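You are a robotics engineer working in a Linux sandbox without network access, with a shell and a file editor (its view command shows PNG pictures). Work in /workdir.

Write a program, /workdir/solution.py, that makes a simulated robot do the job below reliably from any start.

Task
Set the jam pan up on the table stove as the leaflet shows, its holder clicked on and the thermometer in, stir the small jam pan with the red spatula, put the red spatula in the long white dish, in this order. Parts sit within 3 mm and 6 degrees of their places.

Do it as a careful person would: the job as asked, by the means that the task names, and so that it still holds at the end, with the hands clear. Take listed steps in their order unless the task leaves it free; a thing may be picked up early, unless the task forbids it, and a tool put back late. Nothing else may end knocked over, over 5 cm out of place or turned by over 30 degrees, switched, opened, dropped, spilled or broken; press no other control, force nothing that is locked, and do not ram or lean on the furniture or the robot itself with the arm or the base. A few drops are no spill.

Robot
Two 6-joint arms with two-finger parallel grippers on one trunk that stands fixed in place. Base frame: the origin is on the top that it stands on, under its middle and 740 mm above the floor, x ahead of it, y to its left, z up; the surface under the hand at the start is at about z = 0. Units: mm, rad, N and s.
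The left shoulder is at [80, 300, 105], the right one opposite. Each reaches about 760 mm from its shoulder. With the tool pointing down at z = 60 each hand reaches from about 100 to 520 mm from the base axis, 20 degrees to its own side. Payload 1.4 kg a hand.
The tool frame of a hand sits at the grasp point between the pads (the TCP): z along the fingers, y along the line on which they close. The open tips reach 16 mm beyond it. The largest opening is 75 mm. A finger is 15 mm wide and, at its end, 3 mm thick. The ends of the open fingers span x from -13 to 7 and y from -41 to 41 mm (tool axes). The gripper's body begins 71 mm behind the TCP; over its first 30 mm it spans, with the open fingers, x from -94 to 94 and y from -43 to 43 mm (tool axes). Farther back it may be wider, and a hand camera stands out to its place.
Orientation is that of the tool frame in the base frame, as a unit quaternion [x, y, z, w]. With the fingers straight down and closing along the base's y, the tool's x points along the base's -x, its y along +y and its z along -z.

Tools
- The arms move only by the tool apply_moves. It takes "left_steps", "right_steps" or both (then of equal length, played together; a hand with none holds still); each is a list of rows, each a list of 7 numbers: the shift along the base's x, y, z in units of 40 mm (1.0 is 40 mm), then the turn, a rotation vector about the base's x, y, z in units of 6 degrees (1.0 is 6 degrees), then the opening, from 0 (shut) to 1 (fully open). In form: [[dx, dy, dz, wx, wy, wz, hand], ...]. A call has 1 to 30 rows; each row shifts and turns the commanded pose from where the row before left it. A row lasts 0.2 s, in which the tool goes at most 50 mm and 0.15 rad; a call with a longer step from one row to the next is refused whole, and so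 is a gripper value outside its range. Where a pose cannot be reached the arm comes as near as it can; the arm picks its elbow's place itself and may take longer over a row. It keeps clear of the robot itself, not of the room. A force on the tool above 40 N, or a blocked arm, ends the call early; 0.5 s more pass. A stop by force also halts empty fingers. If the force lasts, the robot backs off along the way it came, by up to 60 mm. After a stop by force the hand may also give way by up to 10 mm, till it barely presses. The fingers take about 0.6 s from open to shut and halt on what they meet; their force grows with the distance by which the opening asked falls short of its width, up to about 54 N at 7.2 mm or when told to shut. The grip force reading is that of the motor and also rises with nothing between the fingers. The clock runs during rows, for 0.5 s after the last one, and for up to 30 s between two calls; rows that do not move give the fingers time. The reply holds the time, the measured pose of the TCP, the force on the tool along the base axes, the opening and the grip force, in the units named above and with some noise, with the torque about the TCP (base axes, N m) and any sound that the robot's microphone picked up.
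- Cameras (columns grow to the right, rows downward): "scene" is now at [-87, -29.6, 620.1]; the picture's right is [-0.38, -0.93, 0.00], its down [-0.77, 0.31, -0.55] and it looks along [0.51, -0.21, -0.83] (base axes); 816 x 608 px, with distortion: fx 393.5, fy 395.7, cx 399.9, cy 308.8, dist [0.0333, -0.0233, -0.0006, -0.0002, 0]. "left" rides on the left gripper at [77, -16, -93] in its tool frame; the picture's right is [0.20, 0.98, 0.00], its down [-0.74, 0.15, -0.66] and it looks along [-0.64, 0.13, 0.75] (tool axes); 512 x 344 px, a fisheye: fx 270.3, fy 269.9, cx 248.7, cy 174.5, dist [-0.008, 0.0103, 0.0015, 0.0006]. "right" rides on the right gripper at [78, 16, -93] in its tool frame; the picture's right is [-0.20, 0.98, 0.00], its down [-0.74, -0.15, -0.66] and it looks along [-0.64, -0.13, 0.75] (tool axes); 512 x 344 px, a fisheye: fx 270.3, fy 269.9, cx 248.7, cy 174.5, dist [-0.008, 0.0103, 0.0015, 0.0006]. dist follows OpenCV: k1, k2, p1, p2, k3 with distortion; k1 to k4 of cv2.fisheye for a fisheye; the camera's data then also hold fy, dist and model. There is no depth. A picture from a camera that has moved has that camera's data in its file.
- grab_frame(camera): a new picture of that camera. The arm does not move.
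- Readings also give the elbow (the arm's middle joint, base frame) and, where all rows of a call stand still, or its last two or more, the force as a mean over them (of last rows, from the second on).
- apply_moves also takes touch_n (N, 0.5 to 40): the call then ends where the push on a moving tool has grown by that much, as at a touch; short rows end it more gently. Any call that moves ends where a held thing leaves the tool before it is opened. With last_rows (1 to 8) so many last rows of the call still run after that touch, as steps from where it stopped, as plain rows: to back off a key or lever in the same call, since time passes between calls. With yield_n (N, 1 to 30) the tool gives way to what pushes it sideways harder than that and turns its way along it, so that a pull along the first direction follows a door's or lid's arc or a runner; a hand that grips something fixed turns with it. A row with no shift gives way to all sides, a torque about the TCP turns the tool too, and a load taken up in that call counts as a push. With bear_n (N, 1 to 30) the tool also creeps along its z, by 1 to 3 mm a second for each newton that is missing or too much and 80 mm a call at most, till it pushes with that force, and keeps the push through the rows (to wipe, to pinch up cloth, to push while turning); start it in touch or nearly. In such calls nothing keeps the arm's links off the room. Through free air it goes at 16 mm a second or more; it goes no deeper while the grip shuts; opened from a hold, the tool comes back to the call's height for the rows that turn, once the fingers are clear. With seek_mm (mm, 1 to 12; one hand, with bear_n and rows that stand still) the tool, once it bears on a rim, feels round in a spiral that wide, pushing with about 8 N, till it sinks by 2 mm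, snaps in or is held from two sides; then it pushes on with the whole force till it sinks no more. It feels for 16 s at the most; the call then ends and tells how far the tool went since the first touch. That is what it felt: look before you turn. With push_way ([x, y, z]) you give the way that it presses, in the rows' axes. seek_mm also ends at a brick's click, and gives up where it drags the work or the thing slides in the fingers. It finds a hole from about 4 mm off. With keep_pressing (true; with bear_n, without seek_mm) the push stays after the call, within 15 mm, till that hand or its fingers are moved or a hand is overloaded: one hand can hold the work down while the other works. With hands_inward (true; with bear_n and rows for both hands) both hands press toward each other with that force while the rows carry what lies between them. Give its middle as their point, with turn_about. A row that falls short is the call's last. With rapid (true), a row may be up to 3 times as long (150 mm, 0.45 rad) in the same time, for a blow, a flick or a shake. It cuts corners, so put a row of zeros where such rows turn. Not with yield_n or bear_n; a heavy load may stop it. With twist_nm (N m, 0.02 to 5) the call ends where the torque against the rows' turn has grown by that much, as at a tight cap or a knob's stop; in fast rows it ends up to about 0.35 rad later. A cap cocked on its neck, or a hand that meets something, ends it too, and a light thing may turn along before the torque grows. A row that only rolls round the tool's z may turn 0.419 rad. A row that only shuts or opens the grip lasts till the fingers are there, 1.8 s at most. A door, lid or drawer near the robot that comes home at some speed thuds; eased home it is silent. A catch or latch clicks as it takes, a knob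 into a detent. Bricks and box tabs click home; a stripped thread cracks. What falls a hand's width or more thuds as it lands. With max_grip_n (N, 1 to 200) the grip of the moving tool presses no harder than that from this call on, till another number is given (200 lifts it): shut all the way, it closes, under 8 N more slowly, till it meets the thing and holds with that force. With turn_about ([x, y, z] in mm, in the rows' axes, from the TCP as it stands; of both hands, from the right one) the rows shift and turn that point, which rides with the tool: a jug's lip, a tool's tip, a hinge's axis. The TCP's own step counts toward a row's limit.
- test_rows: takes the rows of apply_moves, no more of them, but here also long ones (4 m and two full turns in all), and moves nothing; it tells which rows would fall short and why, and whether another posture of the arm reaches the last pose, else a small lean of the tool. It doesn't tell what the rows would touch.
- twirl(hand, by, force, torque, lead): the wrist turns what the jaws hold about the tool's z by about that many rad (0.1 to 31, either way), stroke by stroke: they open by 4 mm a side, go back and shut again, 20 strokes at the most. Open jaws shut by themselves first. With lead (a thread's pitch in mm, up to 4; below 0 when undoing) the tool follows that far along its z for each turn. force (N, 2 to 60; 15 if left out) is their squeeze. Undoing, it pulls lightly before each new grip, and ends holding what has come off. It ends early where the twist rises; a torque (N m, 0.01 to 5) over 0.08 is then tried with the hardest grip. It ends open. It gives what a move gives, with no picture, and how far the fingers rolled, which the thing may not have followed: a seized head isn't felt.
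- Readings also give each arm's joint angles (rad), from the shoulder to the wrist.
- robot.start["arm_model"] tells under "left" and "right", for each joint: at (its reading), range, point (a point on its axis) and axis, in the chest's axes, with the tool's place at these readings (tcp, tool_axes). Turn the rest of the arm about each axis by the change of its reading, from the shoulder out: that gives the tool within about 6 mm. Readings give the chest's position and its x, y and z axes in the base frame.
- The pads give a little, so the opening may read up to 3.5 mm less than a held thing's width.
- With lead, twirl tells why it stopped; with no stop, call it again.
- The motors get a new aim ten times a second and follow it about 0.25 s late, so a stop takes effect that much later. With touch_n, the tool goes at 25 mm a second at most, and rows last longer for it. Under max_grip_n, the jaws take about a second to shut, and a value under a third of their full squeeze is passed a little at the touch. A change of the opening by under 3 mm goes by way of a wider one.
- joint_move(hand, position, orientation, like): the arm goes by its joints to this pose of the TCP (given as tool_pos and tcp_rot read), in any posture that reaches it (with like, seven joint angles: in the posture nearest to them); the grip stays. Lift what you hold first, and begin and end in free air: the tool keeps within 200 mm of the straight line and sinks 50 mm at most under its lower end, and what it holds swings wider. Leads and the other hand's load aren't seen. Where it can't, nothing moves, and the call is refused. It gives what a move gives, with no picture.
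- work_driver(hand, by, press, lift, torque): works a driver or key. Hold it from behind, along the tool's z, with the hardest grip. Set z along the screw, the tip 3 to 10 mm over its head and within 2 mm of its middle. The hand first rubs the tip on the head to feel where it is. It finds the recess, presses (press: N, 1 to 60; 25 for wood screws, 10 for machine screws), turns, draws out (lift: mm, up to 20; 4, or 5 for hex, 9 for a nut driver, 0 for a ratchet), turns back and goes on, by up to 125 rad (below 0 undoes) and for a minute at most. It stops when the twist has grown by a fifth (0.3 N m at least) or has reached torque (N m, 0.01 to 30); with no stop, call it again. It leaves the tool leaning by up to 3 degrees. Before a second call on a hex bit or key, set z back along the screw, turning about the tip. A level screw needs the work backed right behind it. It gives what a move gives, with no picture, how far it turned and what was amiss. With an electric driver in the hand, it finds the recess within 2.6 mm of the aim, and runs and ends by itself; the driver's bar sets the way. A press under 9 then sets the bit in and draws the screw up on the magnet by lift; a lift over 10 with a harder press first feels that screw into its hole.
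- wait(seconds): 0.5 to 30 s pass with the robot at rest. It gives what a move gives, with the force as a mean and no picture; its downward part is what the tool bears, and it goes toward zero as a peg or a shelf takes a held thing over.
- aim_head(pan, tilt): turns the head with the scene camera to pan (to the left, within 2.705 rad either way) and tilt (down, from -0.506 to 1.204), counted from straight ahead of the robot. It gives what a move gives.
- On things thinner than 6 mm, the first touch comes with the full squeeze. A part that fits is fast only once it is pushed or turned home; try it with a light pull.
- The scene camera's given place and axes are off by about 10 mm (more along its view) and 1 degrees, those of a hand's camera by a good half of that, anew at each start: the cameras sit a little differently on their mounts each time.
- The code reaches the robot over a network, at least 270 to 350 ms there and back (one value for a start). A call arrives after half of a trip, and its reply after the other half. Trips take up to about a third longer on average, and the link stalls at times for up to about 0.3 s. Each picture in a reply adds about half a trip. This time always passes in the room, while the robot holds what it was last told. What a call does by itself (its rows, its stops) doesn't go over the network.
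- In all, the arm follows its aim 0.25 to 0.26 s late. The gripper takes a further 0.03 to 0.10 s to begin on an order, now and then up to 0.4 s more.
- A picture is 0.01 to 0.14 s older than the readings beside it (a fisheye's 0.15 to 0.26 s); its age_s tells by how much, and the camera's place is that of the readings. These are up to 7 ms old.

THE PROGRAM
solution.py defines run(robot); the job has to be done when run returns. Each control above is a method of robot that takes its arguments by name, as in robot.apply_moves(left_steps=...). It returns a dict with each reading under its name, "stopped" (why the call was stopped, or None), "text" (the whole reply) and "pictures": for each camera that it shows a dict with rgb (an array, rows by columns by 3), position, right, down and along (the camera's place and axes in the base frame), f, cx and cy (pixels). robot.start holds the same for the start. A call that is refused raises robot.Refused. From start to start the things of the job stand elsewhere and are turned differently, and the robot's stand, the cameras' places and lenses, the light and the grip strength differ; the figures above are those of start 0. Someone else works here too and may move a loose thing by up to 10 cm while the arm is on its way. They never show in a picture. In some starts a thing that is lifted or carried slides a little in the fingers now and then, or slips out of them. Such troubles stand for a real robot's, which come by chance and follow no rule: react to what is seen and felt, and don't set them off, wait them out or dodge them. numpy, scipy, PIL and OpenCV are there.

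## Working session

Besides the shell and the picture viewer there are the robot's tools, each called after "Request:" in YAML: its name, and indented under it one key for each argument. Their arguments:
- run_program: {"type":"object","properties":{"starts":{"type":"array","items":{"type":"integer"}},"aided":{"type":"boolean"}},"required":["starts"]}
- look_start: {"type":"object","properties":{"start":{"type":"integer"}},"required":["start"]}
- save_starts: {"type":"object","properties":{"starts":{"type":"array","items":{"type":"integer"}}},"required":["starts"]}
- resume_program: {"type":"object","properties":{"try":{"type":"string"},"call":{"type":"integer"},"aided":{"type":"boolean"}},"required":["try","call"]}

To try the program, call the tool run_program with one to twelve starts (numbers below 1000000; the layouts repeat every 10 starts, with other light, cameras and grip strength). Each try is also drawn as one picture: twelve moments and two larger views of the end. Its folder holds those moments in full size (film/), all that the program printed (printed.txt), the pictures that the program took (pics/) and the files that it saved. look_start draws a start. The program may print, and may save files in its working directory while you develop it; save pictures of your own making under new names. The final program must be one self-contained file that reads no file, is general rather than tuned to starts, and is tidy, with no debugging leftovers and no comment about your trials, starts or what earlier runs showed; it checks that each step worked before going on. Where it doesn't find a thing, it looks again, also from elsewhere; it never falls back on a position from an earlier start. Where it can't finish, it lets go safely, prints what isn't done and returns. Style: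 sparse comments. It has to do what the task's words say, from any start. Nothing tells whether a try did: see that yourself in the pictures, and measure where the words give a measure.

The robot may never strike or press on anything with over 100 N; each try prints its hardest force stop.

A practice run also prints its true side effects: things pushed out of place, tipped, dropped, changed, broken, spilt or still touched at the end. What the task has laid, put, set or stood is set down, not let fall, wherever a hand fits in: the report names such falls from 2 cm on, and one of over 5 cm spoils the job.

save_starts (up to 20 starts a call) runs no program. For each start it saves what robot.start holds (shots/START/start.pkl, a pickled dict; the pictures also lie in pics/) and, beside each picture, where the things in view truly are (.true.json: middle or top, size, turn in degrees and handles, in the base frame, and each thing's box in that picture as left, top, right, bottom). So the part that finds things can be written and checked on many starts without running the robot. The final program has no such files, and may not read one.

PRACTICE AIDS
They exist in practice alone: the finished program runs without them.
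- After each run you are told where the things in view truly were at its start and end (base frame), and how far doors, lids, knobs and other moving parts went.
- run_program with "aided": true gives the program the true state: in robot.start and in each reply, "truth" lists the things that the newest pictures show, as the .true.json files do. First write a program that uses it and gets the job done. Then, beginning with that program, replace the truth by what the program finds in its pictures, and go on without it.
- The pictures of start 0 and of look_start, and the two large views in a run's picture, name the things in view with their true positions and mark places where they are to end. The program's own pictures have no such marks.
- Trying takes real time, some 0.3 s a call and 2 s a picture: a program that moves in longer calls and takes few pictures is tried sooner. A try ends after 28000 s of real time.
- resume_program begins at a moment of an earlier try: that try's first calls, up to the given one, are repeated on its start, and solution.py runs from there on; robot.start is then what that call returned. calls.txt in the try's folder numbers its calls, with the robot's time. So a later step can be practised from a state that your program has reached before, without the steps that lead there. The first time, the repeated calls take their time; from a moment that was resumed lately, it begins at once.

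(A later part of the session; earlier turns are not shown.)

View /workdir/tmp/a.png

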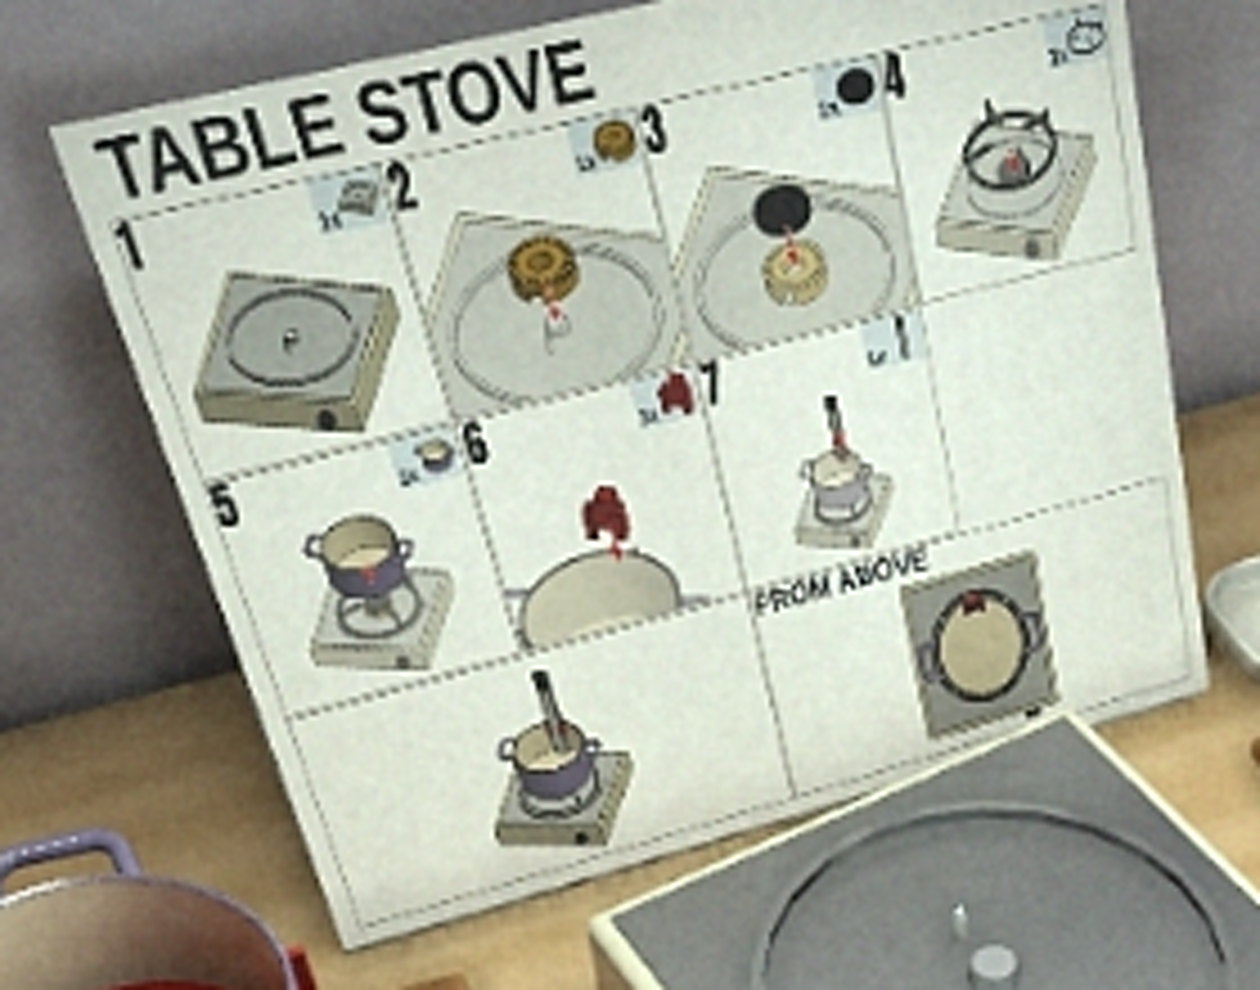

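```bash
cd /workdir && python3 -c "
import json,pickle,glob
for i in [0,1,7,9]:
    d={}
    for f in glob.glob(f'shots/{i}/pics/*.true.json'):
        for t in json.load(open(f))['things']: d[t['name']]=t
    for n in ['long white dish','table stove leaflet','small jam pan','blue t-shirt','checked tea towel']:
        if n in d: print(i,{k:v for k,v in d[n].items() if 'corners' not in k})
for i in range(6):
    s=pickle.load(open(f'shots/{i}/start.pkl','rb'))
    from scipy.spatial.transform import Rotation as R
    import numpy as np
    for h in ['left','right']:
        p=s['pictures'][h]; Rt=R.from_quat(s[h+'_tcp_rot']).as_matrix()
        print(i,h,np.round(Rt.T@(p['position']-s[h+'_tool_pos']),1),np.round(Rt.T@p['right'],3),np.round(Rt.T@p['along'],3),p['f'],p['cx'],p['cy'],p['dist'])
    p=s['pictures']['scene'];print(p['f'],p['fy'],p['cx'],p['cy'],p['dist'])
"
python3 -c "
import cv2,numpy as np
ims=[cv2.imread(f'/workdir/shots/{i}/pics/000_{c}.png') for i,c in [(0,'right'),(1,'left'),(1,'right'),(2,'right'),(9,'right'),(4,'right')]]
cv2.imwrite('/workdir/tmp/a.png',np.vstack([np.hstack(ims[:3]),np.hstack(ims[3:])]))
"
```

```text
0 {'name': 'small jam pan', 'centre': [471.0, 72.0, 48.0], 'size': [227.0, 160.0, 75.0], 'yaw': -91.0, 'tilt': 0, 'foot_top_z': [10.0, 85.0], 'box': [-60, 51, 109, 245]}
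0 {'name': 'blue t-shirt', 'centre': [354.0, 310.0, 32.0], 'top_z': 111.0, 'lies_open': 0.2, 'neck': [332.0, 226.0, 5.0], 'box': [135, -102, 409, 181]}
0 {'name': 'checked tea towel', 'centre': [330.0, -828.0, 26.0], 'top_z': 69.0, 'lies_open': 0.21}
1 {'name': 'long white dish', 'centre': [595.0, -330.0, 8.0], 'size': [290.0, 90.0, 16.0], 'yaw': -90.0, 'tilt': 0, 'foot_top_z': [0.0, 16.0], 'box': [-62, 132, -47, 174]}
1 {'name': 'table stove leaflet', 'centre': [670.0, 45.0, 133.0], 'size': [420.0, 193.0, 265.0], 'yaw': -90.0, 'tilt': 0, 'foot_top_z': [0.0, 265.0], 'box': [-61, 129, 209, 437]}
1 {'name': 'small jam pan', 'centre': [481.0, 385.0, 48.0], 'size': [227.0, 160.0, 75.0], 'yaw': -90.0, 'tilt': 0, 'foot_top_z': [10.0, 85.0], 'box': [205, 102, 438, 276]}
1 {'name': 'blue t-shirt', 'centre': [354.0, 610.0, 32.0], 'top_z': 111.0, 'lies_open': 0.2, 'neck': [332.0, 526.0, 5.0], 'box': [430, -13, 558, 227]}
1 {'name': 'checked tea towel', 'centre': [330.0, -528.0, 26.0], 'top_z': 69.0, 'lies_open': 0.21}
7 {'name': 'small jam pan', 'centre': [489.0, 52.0, 48.0], 'size': [227.0, 160.0, 75.0], 'yaw': 176.0, 'tilt': 0, 'foot_top_z': [10.0, 85.0], 'box': [-60, 4, 98, 236]}
7 {'name': 'blue t-shirt', 'centre': [354.0, 310.0, 32.0], 'top_z': 111.0, 'lies_open': 0.2, 'neck': [332.0, 226.0, 5.0], 'box': [131, -128, 413, 167]}
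7 {'name': 'checked tea towel', 'centre': [330.0, -828.0, 26.0], 'top_z': 69.0, 'lies_open': 0.21}
9 {'name': 'long white dish', 'centre': [595.0, -630.0, 8.0], 'size': [290.0, 90.0, 16.0], 'yaw': -90.0, 'tilt': 0, 'foot_top_z': [0.0, 16.0]}
9 {'name': 'table stove leaflet', 'centre': [670.0, -227.0, 133.0], 'size': [420.0, 193.0, 265.0], 'yaw': -89.0, 'tilt': 0, 'foot_top_z': [0.0, 265.0], 'box': [-61, 186, 99, 432]}
9 {'name': 'small jam pan', 'centre': [468.0, 75.0, 48.0], 'size': [227.0, 160.0, 75.0], 'yaw': -91.0, 'tilt': 0, 'foot_top_z': [10.0, 85.0], 'box': [-59, 36, 101, 258]}
9 {'name': 'blue t-shirt', 'centre': [353.0, 310.0, 32.0], 'top_z': 112.0, 'lies_open': 0.2, 'neck': [332.0, 226.0, 5.0], 'box': [108, -128, 432, 182]}
0 left [ 77.  -16.3 -93.4] [0.202 0.979 0.001] [-0.644  0.132  0.754] 270.3 248.7 174.5 [-0.008   0.0103  0.0015  0.0006]
0 right [ 77.4  15.1 -93.2] [-0.203  0.979  0.   ] [-0.643 -0.134  0.754] 270.3 248.7 174.5 [-0.008   0.0103  0.0015  0.0006]
393.5 395.7 399.9 308.8 [ 0.0333 -0.0233 -0.0006 -0.0002  0.    ]
1 left [ 78.  -16.2 -93.5] [0.201 0.98  0.   ] [-0.643  0.132  0.755] 270.3 248.7 174.5 [-0.008   0.0103  0.0015  0.0006]
1 right [ 78.2  16.1 -92.9] [-0.203  0.979  0.001] [-0.641 -0.133  0.756] 270.3 248.7 174.5 [-0.008   0.0103  0.0015  0.0006]
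425.9 428.3 399.9 308.8 [ 0.0333 -0.0233 -0.0006 -0.0002  0.    ]
2 left [ 77.9 -16.  -93.4] [0.202 0.979 0.   ] [-0.643  0.133  0.755] 270.3 248.7 174.5 [-0.008   0.0103  0.0015  0.0006]
2 right [ 78.2  16.3 -93.2] [-0.202  0.979 -0.001] [-0.643 -0.132  0.755] 270.3 248.7 174.5 [-0.008   0.0103  0.0015  0.0006]
370.9 373.0 399.9 308.8 [ 0.0333 -0.0233 -0.0006 -0.0002  0.    ]
3 left [ 77.3 -15.5 -93.2] [0.202 0.979 0.002] [-0.645  0.132  0.753] 270.3 248.7 174.5 [-0.008   0.0103  0.0015  0.0006]
3 right [ 76.5  16.3 -93.1] [-0.204  0.979  0.   ] [-0.643 -0.134  0.754] 270.3 248.7 174.5 [-0.008   0.0103  0.0015  0.0006]
363.0 365.0 399.9 308.8 [ 0.0333 -0.0233 -0.0006 -0.0002  0.    ]
4 left [ 77.5 -16.5 -93.6] [ 0.203  0.979 -0.   ] [-0.641  0.133  0.756] 270.3 248.7 174.5 [-0.008   0.0103  0.0015  0.0006]
4 right [ 78.2  15.  -92.8] [-0.203  0.979 -0.   ] [-0.642 -0.133  0.755] 270.3 248.7 174.5 [-0.008   0.0103  0.0015  0.0006]
347.8 349.8 399.9 308.8 [ 0.0333 -0.0233 -0.0006 -0.0002  0.    ]
5 left [ 78.1 -16.5 -93.1] [0.203 0.979 0.001] [-0.644  0.133  0.754] 270.3 248.7 174.5 [-0.008   0.0103  0.0015  0.0006]
5 right [ 78.2  15.9 -93.5] [-0.202  0.979 -0.   ] [-0.642 -0.133  0.755] 270.3 248.7 174.5 [-0.008   0.0103  0.0015  0.0006]
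374.1 376.2 399.9 308.8 [ 0.0333 -0.0233 -0.0006 -0.0002  0.    ]
```

View /workdir/tmp/a.png

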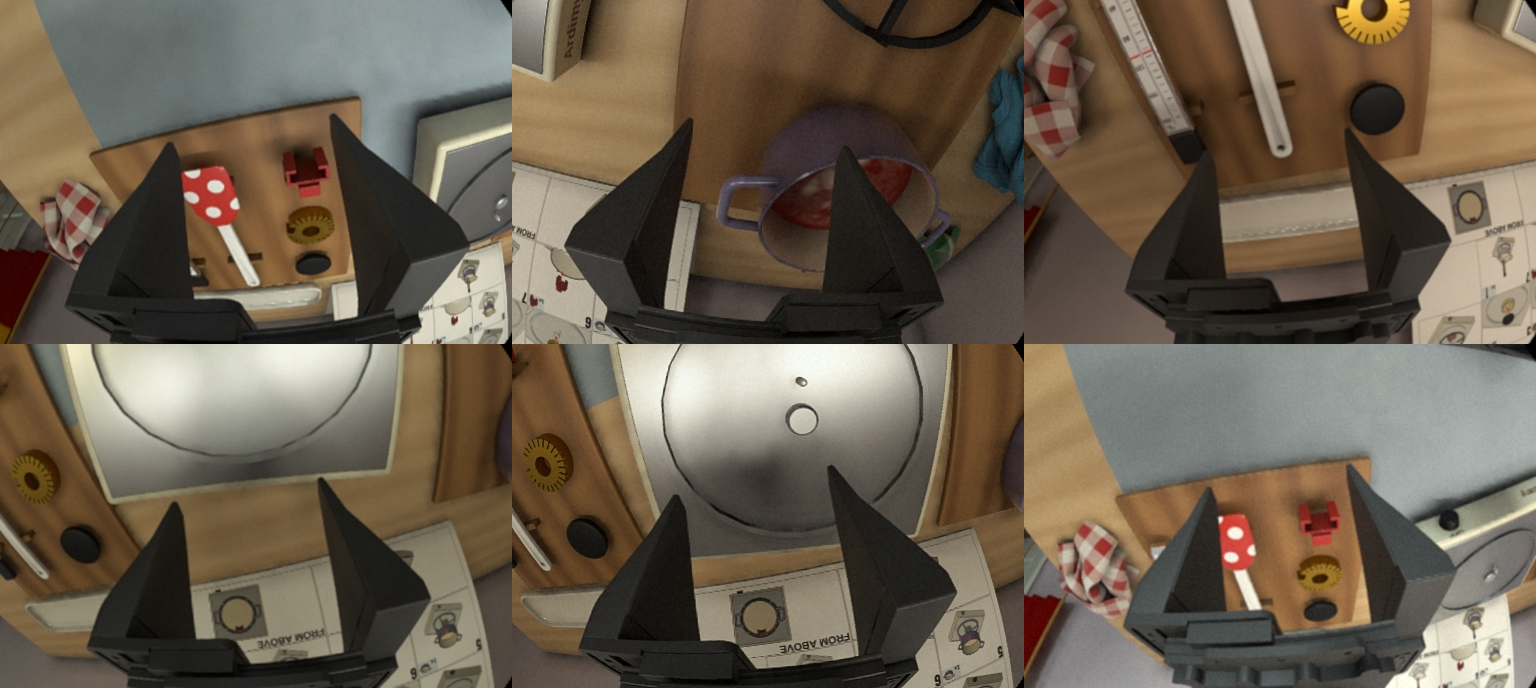

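```bash
mkdir -p /workdir/dev && cd /workdir/dev && cat > kin0.py <<'EOF'
import numpy as np, pickle
from scipy.spatial.transform import Rotation as Rot
np.set_printoptions(precision=3,suppress=True,linewidth=160)
for st in [0,1,9]:
  s=pickle.load(open(f'/workdir/shots/{st}/start.pkl','rb'))
  for h in ['left','right']:
    m=s['arm_model'][h]
    idx=[0,1,3,4,5,6]
    at=np.array(m['at'])[idx];P=np.array(m['point'])[idx];A=np.array(m['axis'])[idx]
    q=np.array([0,0,np.pi/2,0,np.pi/2,0])
    R=np.eye(3);t=np.zeros(3);out=[]
    for i in range(6):
        out.append(np.r_[R@P[i]+t,R@A[i]])
        r=Rot.from_rotvec(A[i]/np.linalg.norm(A[i])*(q[i]-at[i])).as_matrix()
        t=t+R@(P[i]-r@P[i]);R=R@r
    if st==0: print(np.array(out))
    print(h,R@m['tcp']+t,(R@np.array(m['tool_axes']).T).ravel())
EOF
python3 kin0.py
```

```text
[[ 60.    300.    -40.9     0.      0.     -1.   ]
 [ 80.001 300.023   0.      0.      1.      0.   ]
 [ 80.034 299.968 264.017   0.      1.     -0.   ]
 [325.052 299.982 323.991   0.      1.      0.   ]
 [399.035 300.019 363.413   0.     -0.      1.   ]
 [434.355 299.993 323.92   -1.      0.      0.   ]]
left [565.303 299.914 279.925] [-0.  0.  1. -0.  1. -0. -1. -0. -0.]
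[[  60.    -300.     -40.9      0.       0.       1.   ]
 [  80.014 -299.945   -0.      -0.       1.       0.   ]
 [  80.03  -300.027  264.068   -0.       1.       0.   ]
 [ 325.043 -299.972  324.007   -0.       1.      -0.   ]
 [ 399.004 -299.992  363.539   -0.       0.      -1.   ]
 [ 434.361 -300.005  323.93     1.       0.      -0.   ]]
right [ 565.331 -300.027  279.938] [-0.  0.  1.  0.  1.  0. -1.  0. -0.]
left [565.271 300.005 280.061] [ 0. -0.  1. -0.  1.  0. -1. -0.  0.]
right [ 565.282 -299.971  279.993] [-0. -0.  1.  0.  1.  0. -1. -0. -0.]
left [565.309 300.07  280.017] [-0. -0.  1.  0.  1.  0. -1.  0. -0.]
right [ 565.316 -300.047  280.127] [ 0.  0.  1. -0.  1.  0. -1. -0.  0.]
```

```bash
cd /workdir/dev && cat > kin.py <<'EOF'
import numpy as np
import cv2
from scipy.spatial.transform import Rotation as Rot

SIDE = {"left": 1.0, "right": -1.0}
Q_LO = np.array([-2.583, -1.536, 0.035, -1.536, 0.035, -2.059])
Q_HI = np.array([3.019, 2.059, 3.054, 1.536, 3.107, 2.059])
UP = np.array([0.0, 0.0, 1.0])


def unit(v):
    v = np.asarray(v, float)
    return v / np.linalg.norm(v, axis=-1, keepdims=True)


def wrap(a):
    return (a + np.pi) % (2 * np.pi) - np.pi


def rot(v):
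    return cv2.Rodrigues(np.asarray(v, float))[0]


def rotvec(R):
    return Rot.from_matrix(R).as_rotvec()


def rz(a):
    return rot([0, 0, a])


def pose(R=np.eye(3), p=(0, 0, 0)):
    T = np.eye(4)
    T[:3, :3], T[:3, 3] = R, p
    return T


def inv(T):
    return pose(T[:3, :3].T, -T[:3, :3].T @ T[:3, 3])


def xf(T, P):
    return np.asarray(P, float) @ T[:3, :3].T + T[:3, 3]


def link_frames(hand, q):
    s = SIDE[hand]
    steps = [([60, 300 * s, 105], [0, 0, -s * q[0]]), ([20, 0, 0], [0, q[1], 0]),
             ([0, 0, 264], [0, q[2] - np.pi / 2, 0]), ([245, 0, 60], [0, q[3], 0]),
             ([74, 0, 0], [0, 0, s * (q[4] - np.pi / 2)]), ([0, 0, 0], [-s * q[5], 0, 0]),
             ([166.3, 0, -44], [0, np.pi / 2, 0])]
    T, out = np.eye(4), []
    for p, w in steps:
        T = T @ pose(rot(w), p)
        out.append(T)
    return out


def fk(hand, q):
    return link_frames(hand, q)[-1]


def ik(hand, T):
    """Joint angles for a tool pose and the least distance to a joint limit (below 0: out of reach)."""
    s = SIDE[hand]
    R = T[:3, :3]
    W = T[:3, 3] - 44 * R[:, 0] - 166.3 * R[:, 2] - [60, 300 * s, 105]
    yaw = np.arctan2(W[1], W[0])
    L = rz(-yaw) @ R
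    pitch = np.arctan2(-L[2, 2], L[0, 2])
    side = np.arcsin(np.clip(L[1, 2], -1, 1))
    M = rz(-side) @ rot([0, -pitch, 0]) @ L
    roll = np.arctan2(M[2, 1], M[1, 1])
    x, z = np.hypot(W[0], W[1]) - 20 - 74 * np.cos(pitch), W[2] + 74 * np.sin(pitch)
    a, b, d = 264.0, np.hypot(245, 60), np.hypot(x, z)
    c = (a * a + d * d - b * b) / (2 * a * d)
    q2 = np.arctan2(x, z) - np.arccos(np.clip(c, -1, 1))
    fore = np.arctan2(-(z - a * np.cos(q2)), x - a * np.sin(q2)) + np.arctan2(60, 245)
    q = np.array([-s * yaw, q2, fore - q2 + np.pi / 2, wrap(pitch - fore), np.pi / 2 + s * side, -s * roll])
    return q, min((q - Q_LO).min(), (Q_HI - q).min(), (a + b - d - 4) / 100)


def down(yaw, p, tilt=0.0):
    """Tool pose that looks along yaw, with the fingers down and raised forward by tilt."""
    return pose(rz(yaw) @ rot([0, np.pi - tilt, 0]), p)
EOF
cat > t.py <<'EOF'
from kin import *
import pickle
np.set_printoptions(precision=3,suppress=True,linewidth=160)
for st in [0,1,9]:
  s=pickle.load(open(f'/workdir/shots/{st}/start.pkl','rb'))
  for h in ['left','right']:
    q=np.array(s['arm_model'][h]['at'])[[0,1,3,4,5,6]]
    T=fk(h,q);print(T[:3,3],s[h+'_tool_pos'],ik(h,T)[0]-q,ik(h,T)[1])
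for h in SIDE:
  for i in range(5):
    q=np.random.uniform(Q_LO,Q_HI)*.6+.2*(Q_LO+Q_HI)
    print(ik(h,fk(h,q))[0]-q)
EOF
python3 t.py
cat > base0.py <<'EOF'

import pickle, time, os

class Bot:
    def __init__(self, robot):
        self.r = robot
        self.s = robot.start
        self.cmd = {h: self.meas(h) for h in SIDE}
        self.grip = {h: min(1, self.s[h + "_opening"] / 75) for h in SIDE}
        self.log = []

    def meas(self, h):
        return pose(Rot.from_quat(self.s[h + "_tcp_rot"]).as_matrix(), self.s[h + "_tool_pos"])

    def q(self, h):
        return np.array(self.s[h + "_joint angles"])[[0, 1, 3, 4, 5, 6]]

    def move(self, h, T, grip=None, step=40, turn=0.14, **kw):
        if grip is not None:
            self.grip[h] = grip
        A = self.cmd[h]
        d, w = T[:3, 3] - A[:3, 3], rotvec(T[:3, :3] @ A[:3, :3].T)
        n = int(max(1, np.ceil(np.linalg.norm(d) / step), np.ceil(np.linalg.norm(w) / turn)))
        row = [*(d / n / 40), *(np.degrees(w) / n / 6), self.grip[h]]
        while n > 0:
            self.s = self.r.apply_moves(**{h + "_steps": [[float(x) for x in row]] * min(n, 30)}, **kw)
            n -= 30
        self.cmd[h] = T
        M = self.meas(h)
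        print(h, "t", self.s["time"], "cmd", T[:3, 3].round(1), "err", (M[:3, 3] - T[:3, 3]).round(1), np.degrees(rotvec(M[:3, :3] @ T[:3, :3].T)).round(1),
              "F", self.s[h + "_force"], "op", self.s[h + "_opening"], self.s["stopped"], list(self.s["pictures"]), "marg %.2f" % ik(h, T)[1])
        return self.s

    def snap(self, cam, tag=""):
        s = self.r.grab_frame(camera=cam)
        d = dict(self.s)
        d.update(s)
        d["tag"], d["cam"] = tag, cam
        self.log.append(d)
        return s

    def save(self):
        pickle.dump(self.log, open("log.pkl", "wb"))


CAM = {h: pose(np.array([unit([0.2025 * s, 0.979, 0]), np.cross(unit([-0.643, 0.133 * s, 0.755]), unit([0.2025 * s, 0.979, 0])), unit([-0.643, 0.133 * s, 0.755])]).T, [77.7, -16 * s, -93.2]) for h, s in SIDE.items()}


def view(h, target, yaw, tilt, dist, off=0.42):
    """tool pose so that the target is seen at dist, off rad from the tool's z"""
    T = down(yaw, [0, 0, 0], tilt)
    p = CAM[h][:3, 3] + dist * unit([-np.sin(off), 0.1 * SIDE[h], np.cos(off)])
    T[:3, 3] = np.asarray(target, float) - T[:3, :3] @ p
    return T
EOF
cat > e1.py <<'EOF'

def run(robot):
    np.set_printoptions(precision=3,suppress=True,linewidth=160)
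    print(os.getcwd(), [a for a in dir(robot) if not a.startswith('_')])
    b = Bot(robot)
    try:
        print(robot.start.get('truth') and [t['name'] for t in robot.start['truth']])
        s = b.move('right', down(0, [350, -290, 200], 0.5))
        print(s['text']); print(s.keys())
        s = b.snap('right'); print(s['text']); print(s.keys())
        b.move('left', down(0, [350, 290, 220], 0.6))
        b.snap('scene')
        H = [239, -215, 40]
        for yaw, tilt, d in [(0, 0, 165), (0.5, -0.3, 160), (0.5, 0.5, 170), (1.5, 0, 165), (1.5, 0.5, 170), (-0.8, 0.0, 165), (-1.2, 0.4, 170), (2.3,0.2,170)]:
            T = view('right', H, yaw, tilt, d)
            if ik('right', T)[1] > 0:
                b.move('right', T); b.snap('right', 'holder')
            else: print('skip', yaw, tilt, ik('right', T))
    finally:
        b.save()
EOF
cat kin.py base0.py e1.py > ../solution.py
```

```text
[398.215 293.68  117.378] [398.2, 293.6, 117.3] [0. 0. 0. 0. 0. 0.] 0.1507299999999998
[ 158.213 -538.217  124.485] [158.3, -538.2, 124.6] [-0.  0.  0. -0.  0. -0.] 0.20815000000000028
[397.669 293.101 118.528] [397.6, 293.0, 118.5] [ 0. -0.  0. -0.  0.  0.] 0.14934000000000092
[ 397.242 -294.335  125.974] [397.4, -294.3, 126.2] [ 0.  0. -0.  0.  0.  0.] 0.11023999999999967
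[397.677 294.438 106.614] [397.6, 294.6, 106.6] [ 0. -0.  0. -0.  0.  0.] 0.19611000000000045
[ 397.995 -294.961  125.178] [398.0, -295.1, 125.2] [ 0. -0.  0. -0.  0.  0.] 0.11268000000000056
[ 0.  0. -0. -0.  0.  0.]
[ 0. -0.  0. -0.  0.  0.]
[ 3.142  0.759  0.165 -0.848  0.358  3.142]
[ 0.  0. -0. -0.  0.  0.]
[ 0.  0.  0. -0.  0. -0.]
[ 0. -0.  0.  0.  0.  0.]
[ 0. -0.  0.  0.  0.  0.]
[-0.  0.  0. -0. -0. -0.]
[ 0. -0.  0. -0.  0. -0.]
[-0.  0. -0.  0. -0.  0.]
```

Request:
run_program:
  starts: [1]
  aided: true

```text
start 1: the program ran to its end; ended at 25 s after 20 calls; force stops 0; side effects: none; picture: runs/002_start1/film.png
truly, at the start (base frame, mm): table stove middle [273.0, 44.0, 36.0], turned 166.0 degrees; brass burner crown middle [347.0, -210.0, 18.0], turned -17.0 degrees; small burner lid middle [442.0, -206.0, 20.0], turned -177.0 degrees; pan support middle [257.0, 362.0, 32.0], turned 128.0 degrees; small jam pan middle [481.0, 385.0, 48.0], turned -90.0 degrees; sugar thermometer middle [362.0, -390.0, 28.0], turned -87.0 degrees; thermometer holder middle [239.0, -215.0, 40.0], turned -87.0 degrees; red spatula middle [351.0, -305.0, 28.0], turned -87.0 degrees; stove dish top [595.0, -330.0, 4.0], turned -90.0 degrees; tool board middle [360.0, -290.0, 20.0], turned -87.0 degrees; pan board middle [390.0, 360.0, 5.0], turned -90.0 degrees; long white dish middle [595.0, -330.0, 8.0], turned -90.0 degrees; checked tea towel middle [330.0, -528.0, 26.0], its own corners [[342.0, -460.0, 1.0], [235.0, -494.0, 1.0], [270.0, -588.0, 1.0], [355.0, -480.0, 38.0]], 21% lying open; blue t-shirt middle [354.0, 610.0, 32.0], its own corners (two of the hem, then the upper outer ends) [[350.0, 689.0, 1.0], [358.0, 617.0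, 1.0], [256.0, 561.0, 1.0], [431.0, 665.0, 1.0]], the middle of its top edge [332.0, 526.0, 5.0], 20% lying open; table stove leaflet middle [670.0, 45.0, 133.0], turned -90.0 degrees; green jar cloth middle [628.0, 615.0, 15.0], its own corners [[594.0, 658.0, 3.0], [609.0, 524.0, 35.0], [683.0, 519.0, 10.0], [699.0, 663.0, 1.0]], 39% lying open
truly, at the end (base frame, mm): table stove middle [273.0, 44.0, 36.0], turned 166.0 degrees; brass burner crown middle [347.0, -210.0, 18.0], turned -17.0 degrees; small burner lid middle [442.0, -206.0, 20.0], turned -177.0 degrees; pan support middle [257.0, 362.0, 32.0], turned 128.0 degrees; small jam pan middle [481.0, 385.0, 48.0], turned -90.0 degrees; sugar thermometer middle [362.0, -390.0, 28.0], turned -87.0 degrees; thermometer holder middle [239.0, -215.0, 40.0], turned -87.0 degrees; red spatula middle [351.0, -305.0, 28.0], turned -87.0 degrees; stove dish top [595.0, -330.0, 4.0], turned -90.0 degrees; tool board middle [360.0, -290.0, 20.0], turned -87.0 degrees; pan board middle [390.0, 360.0, 5.0], turned -90.0 degrees; checked tea towel middle [330.0, -528.0, 26.0], its own corners [[342.0, -460.0, 1.0], [235.0, -494.0, 1.0], [270.0, -588.0, 1.0], [355.0, -480.0, 38.0]], 21% lying open; blue t-shirt middle [354.0, 610.0, 32.0], its own corners (two of the hem, then the upper outer ends) [[350.0, 689.0, 1.0], [358.0, 617.0, 1.0], [256.0, 561.0, 1.0], [431.0, 665.0, 1.0]], the middle of its top edge [332.0, 526.0, 5.0], 20% lying open; long white dish middle [595.0, -330.0, 8.0], turned -90.0 degrees; table stove leaflet middle [670.0, 45.0, 133.0], turned -90.0 degrees

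right t 1.5 cmd [ 350. -290.  200.] err [-3.4 -0.3  0.9] [0.4 1.5 0.6] F [1.4, -0.1, 3.9] op 75.1 None [] marg 0.43
time: 1.5
left_tool_pos: [397.6, 292.7, 118.5]
left_tcp_rot: [-0.002, 1.0, -0.008, -0.001]
left_force: [0.2, 0.4, -0.7]
left_torque: [0.0, 0.02, -0.01]
left_opening: 75.1
left_finger_force: 0.1
left_joint angles: [0.01, 0.431, 0.0, 1.326, 1.386, 1.555, 0.016]
left_elbow: [190.2, 298.9, 345.0]
right_tool_pos: [346.6, -290.3, 200.9]
right_tcp_rot: [-0.004, 0.972, 0.005, 0.235]
right_force: [1.4, -0.1, 3.9]
right_torque: [0.05, 0.01, 0.07]
right_opening: 75.1
right_finger_force: 0.1
right_joint angles: [0.031, -0.176, 0.0, 1.707, 1.136, 1.573, 0.021]
right_elbow: [33.9, -300.9, 365.0]
right joints allow a turn about the tool's z of: [2.094, -2.269]
chest position: [-0.0, -0.1, 105.1]
chest axes: [[1.0, 0.0, 0.0], [0.0, 1.0, 0.0], [0.0, 0.0, 1.0]]
head pan, tilt: [0.14, 0.995]
dict_keys(['stopped', 'text', 'time', 'left_tool_pos', 'left_tcp_rot', 'left_force', 'left_torque', 'left_opening', 'left_finger_force', 'left_joint angles', 'left_elbow', 'right_tool_pos', 'right_tcp_rot', 'right_force', 'right_torque', 'right_opening', 'right_finger_force', 'right_joint angles', 'right_elbow', "right joints allow a turn about the tool's z of", 'chest position', 'chest axes', 'head pan, tilt', 'truth', 'pictures'])
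taken
dict_keys(['stopped', 'text', 'taken', 'truth', 'pictures'])
left t 3.8 cmd [350. 290. 220.] err [-3.9  1.7  1.1] [-0.2  1.3 -0.4] F [1.5, 0.9, 3.2] op 75.1 None [] marg 0.47
right t 6.1 cmd [ 249.8 -214.6   96.7] err [ 6.7 -3.7  4.5] [-0.3 -1.8  1. ] F [-0.3, -0.2, 1.1] op 75.1 None [] marg 0.33
right t 8.4 cmd [ 263.3 -201.8   86.1] err [ 0.3  1.  -2.8] [ 0.1 -1.5 -1.8] F [-4.0, -1.7, -1.3] op 75.1 None [] marg 0.13
right t 10.9 cmd [ 219.5 -224.6   97.9] err [2.8 0.6 1. ] [-2.9  4.6 -0.6] F [0.4, 0.7, 1.9] op 75.1 None [] marg 0.61
right t 13.7 cmd [ 239.3 -204.2   96.7] err [ 0.9  2.7 -5.1] [-2.8  0.3 -2.4] F [-2.1, -2.2, -2.8] op 75.1 None [] marg 0.32
right t 15.8 cmd [ 236.6 -236.6   97.9] err [ 6.2 -4.8 -0.9] [-7.4  0.7 -2.2] F [3.1, 1.2, 1.0] op 75.1 None [] marg 0.35
right t 20.6 cmd [ 246.8 -222.4   96.7] err [ 0.7  2.9 -4.6] [4.  2.5 1.9] F [-2.2, 0.0, -2.0] op 75.1 None [] marg 0.31
right t 22.9 cmd [ 234.1 -199.9   99.8] err [ 4.   6.7 -2.4] [6.4 2.6 2.9] F [1.2, -0.6, 0.5] op 75.1 None [] marg 0.17
right t 24.8 cmd [ 240.7 -218.3  101.8] err [ 0.7 17.  -4.1] [ -6.4   6.6 144.3] F [-1.3, 0.3, -0.1] op 75.1 None [] marg 0.20
```

```bash
cd /workdir; ls runs/ runs/002_start1 runs/002_start1/*/ | head -80 | tr '\n' ' '; head -3 runs/002_start1/printed.txt; cat runs/002_start1/calls.txt | head -5
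cat > dev/mont.py <<'EOF'
import pickle,sys,cv2,numpy as np
def grid(ims,nc):
    ims=list(ims)
    h=max(i.shape[0] for i in ims);w=max(i.shape[1] for i in ims)
    ims=[cv2.copyMakeBorder(i,0,h-i.shape[0],0,w-i.shape[1],cv2.BORDER_CONSTANT) for i in ims]
    while len(ims)%nc: ims.append(np.zeros_like(ims[0]))
    return np.vstack([np.hstack(ims[i:i+nc]) for i in range(0,len(ims),nc)])
def bgr(p): return np.ascontiguousarray(p['rgb'][:,:,::-1])
def lab(im,t):
    im=np.ascontiguousarray(im);cv2.putText(im,str(t),(4,16),0,0.55,(0,255,0),1,cv2.LINE_AA);return im
if __name__=='__main__':
    L=pickle.load(open(sys.argv[1]+'/log.pkl','rb'))
    idx=eval(sys.argv[2]) if len(sys.argv)>2 else range(len(L))
    cv2.imwrite('/workdir/tmp/a.png',grid([lab(bgr(L[i]['pictures'][L[i]['cam']]),f"{i} {L[i]['tag']}") for i in idx],int(sys.argv[3]) if len(sys.argv)>3 else 3))
EOF
python3 dev/mont.py runs/002_start1 "[2,3,4,5,6,8]"
```

```text
runs/: 002_start1  runs/002_start1: calls.txt film film.png log.pkl pics printed.txt solution.py  runs/002_start1/film/: 00_0s.png 01_0s.png 02_4s.png 03_4s.png 04_11s.png 05_11s.png 06_16s.png 07_16s.png 08_23s.png 09_23s.png 10_25s.png 11_25s.png  runs/002_start1/pics/: 000_left.json 000_left.png 000_right.json 000_right.png 000_scene.json 000_scene.png 002_right.json 002_right.png 004_scene.json 004_scene.png 006_right.json 006_right.png 008_right.json 008_right.png 011_right.json 011_right.png 013_right.json 013_right.png 015_right.json 015_right.png 018_right.json 018_right.png 021_right.json 021_right.png 023_right.json 023_right.png /workdir/runs/002_start1 ['Refused', 'start']
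['table stove', 'brass burner crown', 'small burner lid', 'pan support', 'small jam pan', 'sugar thermometer', 'thermometer holder', 'red spatula', 'stove dish', 'tool board', 'pan board', 'long white dish', 'checked tea towel', 'blue t-shirt', 'table stove leaflet', 'green jar cloth']
right t 1.5 cmd [ 350. -290.  200.] err [-3.4 -0.3  0.9] [0.4 1.5 0.6] F [1.4, -0.1, 3.9] op 75.1 None [] marg 0.43
1 1.5 s apply_moves
2 1.8 s grab_frame
3 3.8 s apply_moves
4 4.1 s grab_frame
5 6.1 s apply_moves
```

View /workdir/tmp/a.png

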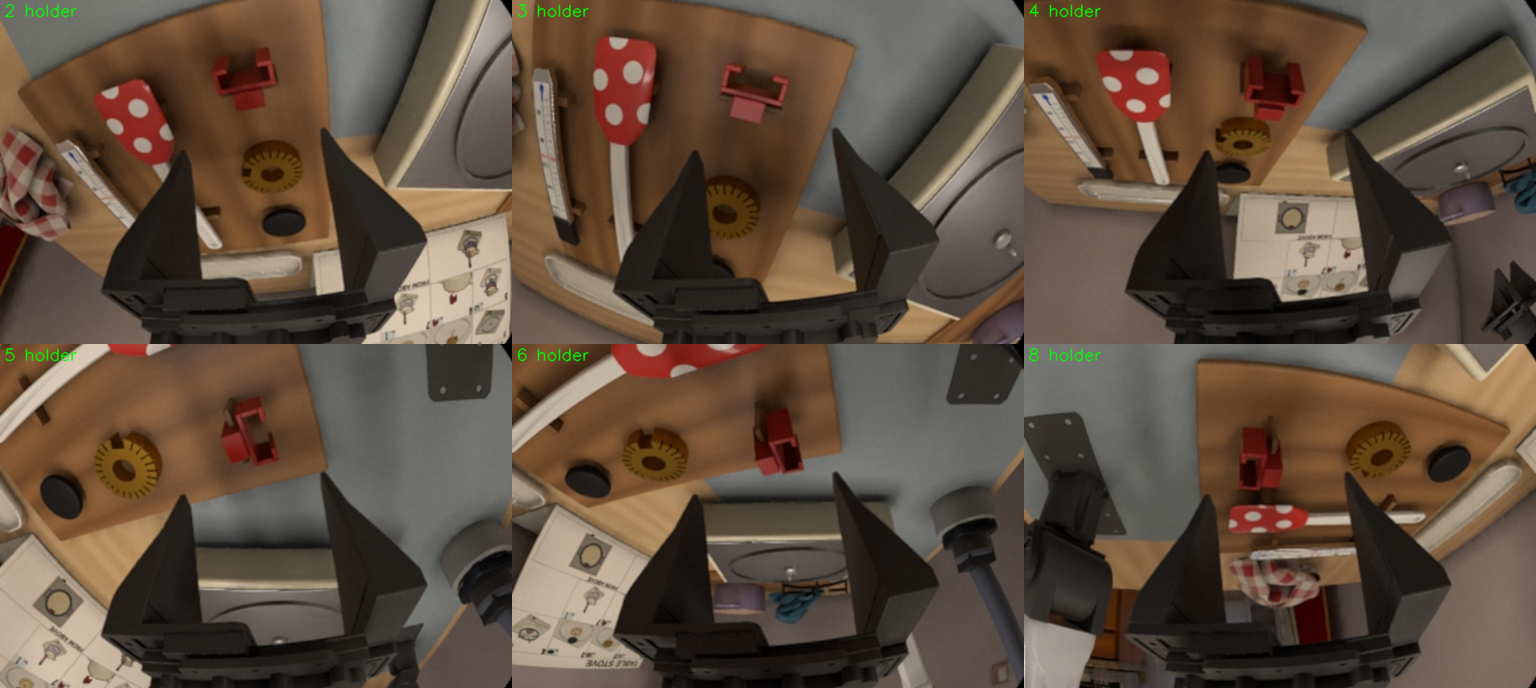

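```bash
cd /workdir && cat > dev/zoom.py <<'EOF'
from mont import *
L=pickle.load(open(sys.argv[1]+'/log.pkl','rb'))
items=eval(sys.argv[2]); r=int(sys.argv[3]); k=float(sys.argv[4]); nc=int(sys.argv[5])
out=[]
for i,x,y in items:
    im=cv2.copyMakeBorder(bgr(L[i]['pictures'][L[i]['cam']]),r,r,r,r,cv2.BORDER_CONSTANT)[y:y+2*r,x:x+2*r]
    im=(255*(im/255.)**0.65).astype(np.uint8)
    if L[i]['cam']!='scene': im=im[::-1,::-1]
    out.append(lab(cv2.resize(im,None,fx=k,fy=k,interpolation=cv2.INTER_CUBIC),i))
cv2.imwrite('/workdir/tmp/a.png',grid(out,nc))
EOF
python3 dev/zoom.py runs/002_start1 "[(2,245,80),(3,242,92),(4,250,88),(5,250,88),(6,266,95),(8,236,110)]" 48 4.5 3
```

```text
(no output)
```

View /workdir/tmp/a.png

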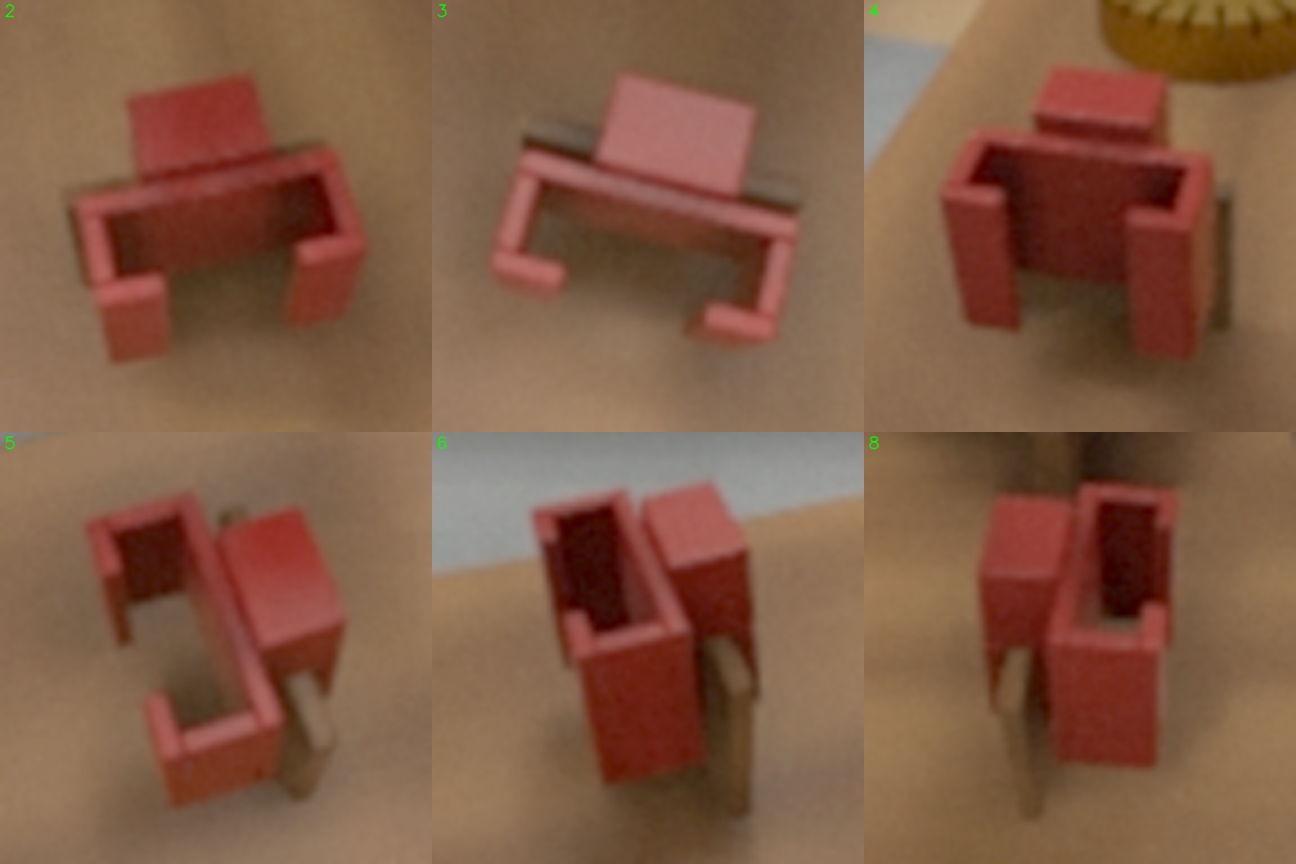

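```bash
cd /workdir/dev && cat >> base0.py <<'EOF'


def play(b, h, Ts, **kw):
    rows, A = [], b.cmd[h]
    for T in Ts:
        d, w = T[:3, 3] - A[:3, 3], rotvec(T[:3, :3] @ A[:3, :3].T)
        n = int(max(1, np.ceil(np.linalg.norm(d) / 45), np.ceil(np.linalg.norm(w) / 0.145)))
        rows += [[float(x) for x in [*(d / n / 40), *(np.degrees(w) / n / 6), b.grip[h]]]] * n
        A = T
    for i in range(0, len(rows), 30):
        b.s = b.r.apply_moves(**{h + "_steps": rows[i:i + 30]}, **kw)
    b.cmd[h] = T
    M = b.meas(h)
    print(h, "t", b.s["time"], "cmd", T[:3, 3].round(1), "err", (M[:3, 3] - T[:3, 3]).round(1), np.degrees(rotvec(M[:3, :3] @ T[:3, :3].T)).round(1),
          "dq", np.degrees(b.q(h) - ik(h, T)[0]).round(1), "F", b.s[h + "_force"], "op", b.s[h + "_opening"], b.s["stopped"] or '')
    return b.s


def travel(b, h, T, zsafe=150, **kw):
    qa, qb = ik(h, b.cmd[h])[0], ik(h, T)[0]
    pa, pb = b.cmd[h][:3, 3], T[:3, 3]
    n = int(max(3, np.linalg.norm(qb - qa) / 0.12))
    Ts = []
    for u in np.linspace(0, 1, n + 1)[1:-1]:
        F = fk(h, qa + (qb - qa) * u)
        F[:3, 3] = pa + (pb - pa) * u
        F[2, 3] += max(0, zsafe - F[2, 3]) * min(1, 4 * u, 4 * (1 - u))
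        Ts.append(F)
    return play(b, h, Ts + [T, T], **kw)


def views(b, h, P, specs, tag, zsafe=0):
    for sp in specs:
        T = view(h, P, *sp)
        if ik(h, T)[1] > 0:
            travel(b, h, T, zsafe); b.snap(h, tag)
        else: print('skip', tag, sp, ik(h, T))
EOF
cat > e2.py <<'EOF'

def run(robot):
    np.set_printoptions(precision=3,suppress=True,linewidth=160)
    b = Bot(robot)
    try:
        travel(b,'right', down(0, [350, -290, 200], 0.5))
        travel(b,'left', down(0, [350, 290, 220], 0.6))
        cell = lambda y, f: [573 + 193 * f, 45 + y, 265 * f]
        for y, f in [(-105, 0.17), (-50, 0.44), (-150, 0.73), (-50, .73)]:
            views(b, 'right', cell(y, f), [(0.2, 0.5, 150, 0.5)], 'leaf')
        travel(b,'right', down(0, [350, -290, 200], 0.5))
        for y, f in [(105, 0.17), (150, 0.44), (50, 0.44), (50, .73)]:
            views(b, 'left', cell(y, f), [(-0.2, 0.5, 150, 0.5)], 'leaf')
        travel(b,'left', down(0, [350, 290, 220], 0.6))
        views(b, 'left', [481, 385, 85], [(0, 0.1, 200, 0.45), (0, 0.6, 220, 0.4), (-1.3, 0.3, 190, 0.45)], 'pan')
        views(b, 'left', [561, 385, 85], [(-1.3, 0.5, 150, 0.5), (-0.6, 0.5, 150, 0.5), (0, 0.25, 150, 0.5)], 'seat')
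        for yaw in (-1.5, -1.9):
            T = pose(rot([0, -0.4, 0])) @ view('left', [0, 0, 0], yaw, 0.1, 160, 0.45); T[:3, 3] += [600, 385, 85]
            print(ik('left', T)); travel(b, 'left', T, 0); b.snap('left', 'seat')
        travel(b,'left', down(0, [350, 290, 220], 0.6))
        views(b, 'left', [257, 362, 30], [(0, 0.0, 220, 0.4), (0, 0.5, 220, 0.4), (-1, 0.6, 200, 0.4), (-1.5, 0.8, 200, 0.4)], 'supp')
        travel(b,'left', down(0, [350, 290, 220], 0.6))
        views(b, 'right', [273, 44, 60], [(0.5, 0, 220, 0.4), (0.5, 0.5, 160, 0.45), (1.2, 0.7, 160, 0.45), (1.0, -0.1, 160, 0.4)], 'stove')
        travel(b,'right', down(0, [350, -290, 200], 0.5))
        views(b, 'right', [347, -210, 20], [(0, -0.2, 150, 0.45), (0, 0.7, 150, 0.5)], 'crown')
        views(b, 'right', [442, -206, 20], [(0, 0.8, 160, 0.5), (0, 0, 150, 0.45)], 'lid')
        views(b, 'right', [420, -390, 28], [(0, 0, 160, 0.45), (-1.5, 0, 160, 0.45), (-1.5, 0.7, 160, 0.45)], 'thermo')
        views(b, 'right', [300, -390, 28], [(-1.5, 0.7, 160, 0.45), (-1.5, 0, 160, 0.45), (0, 0, 160, 0.45), (0, 0.7, 180, 0.45)], 'thermo')
    finally:
        b.save()
EOF
cat kin.py base0.py e2.py > ../solution.py
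```

```text
(no output)
```

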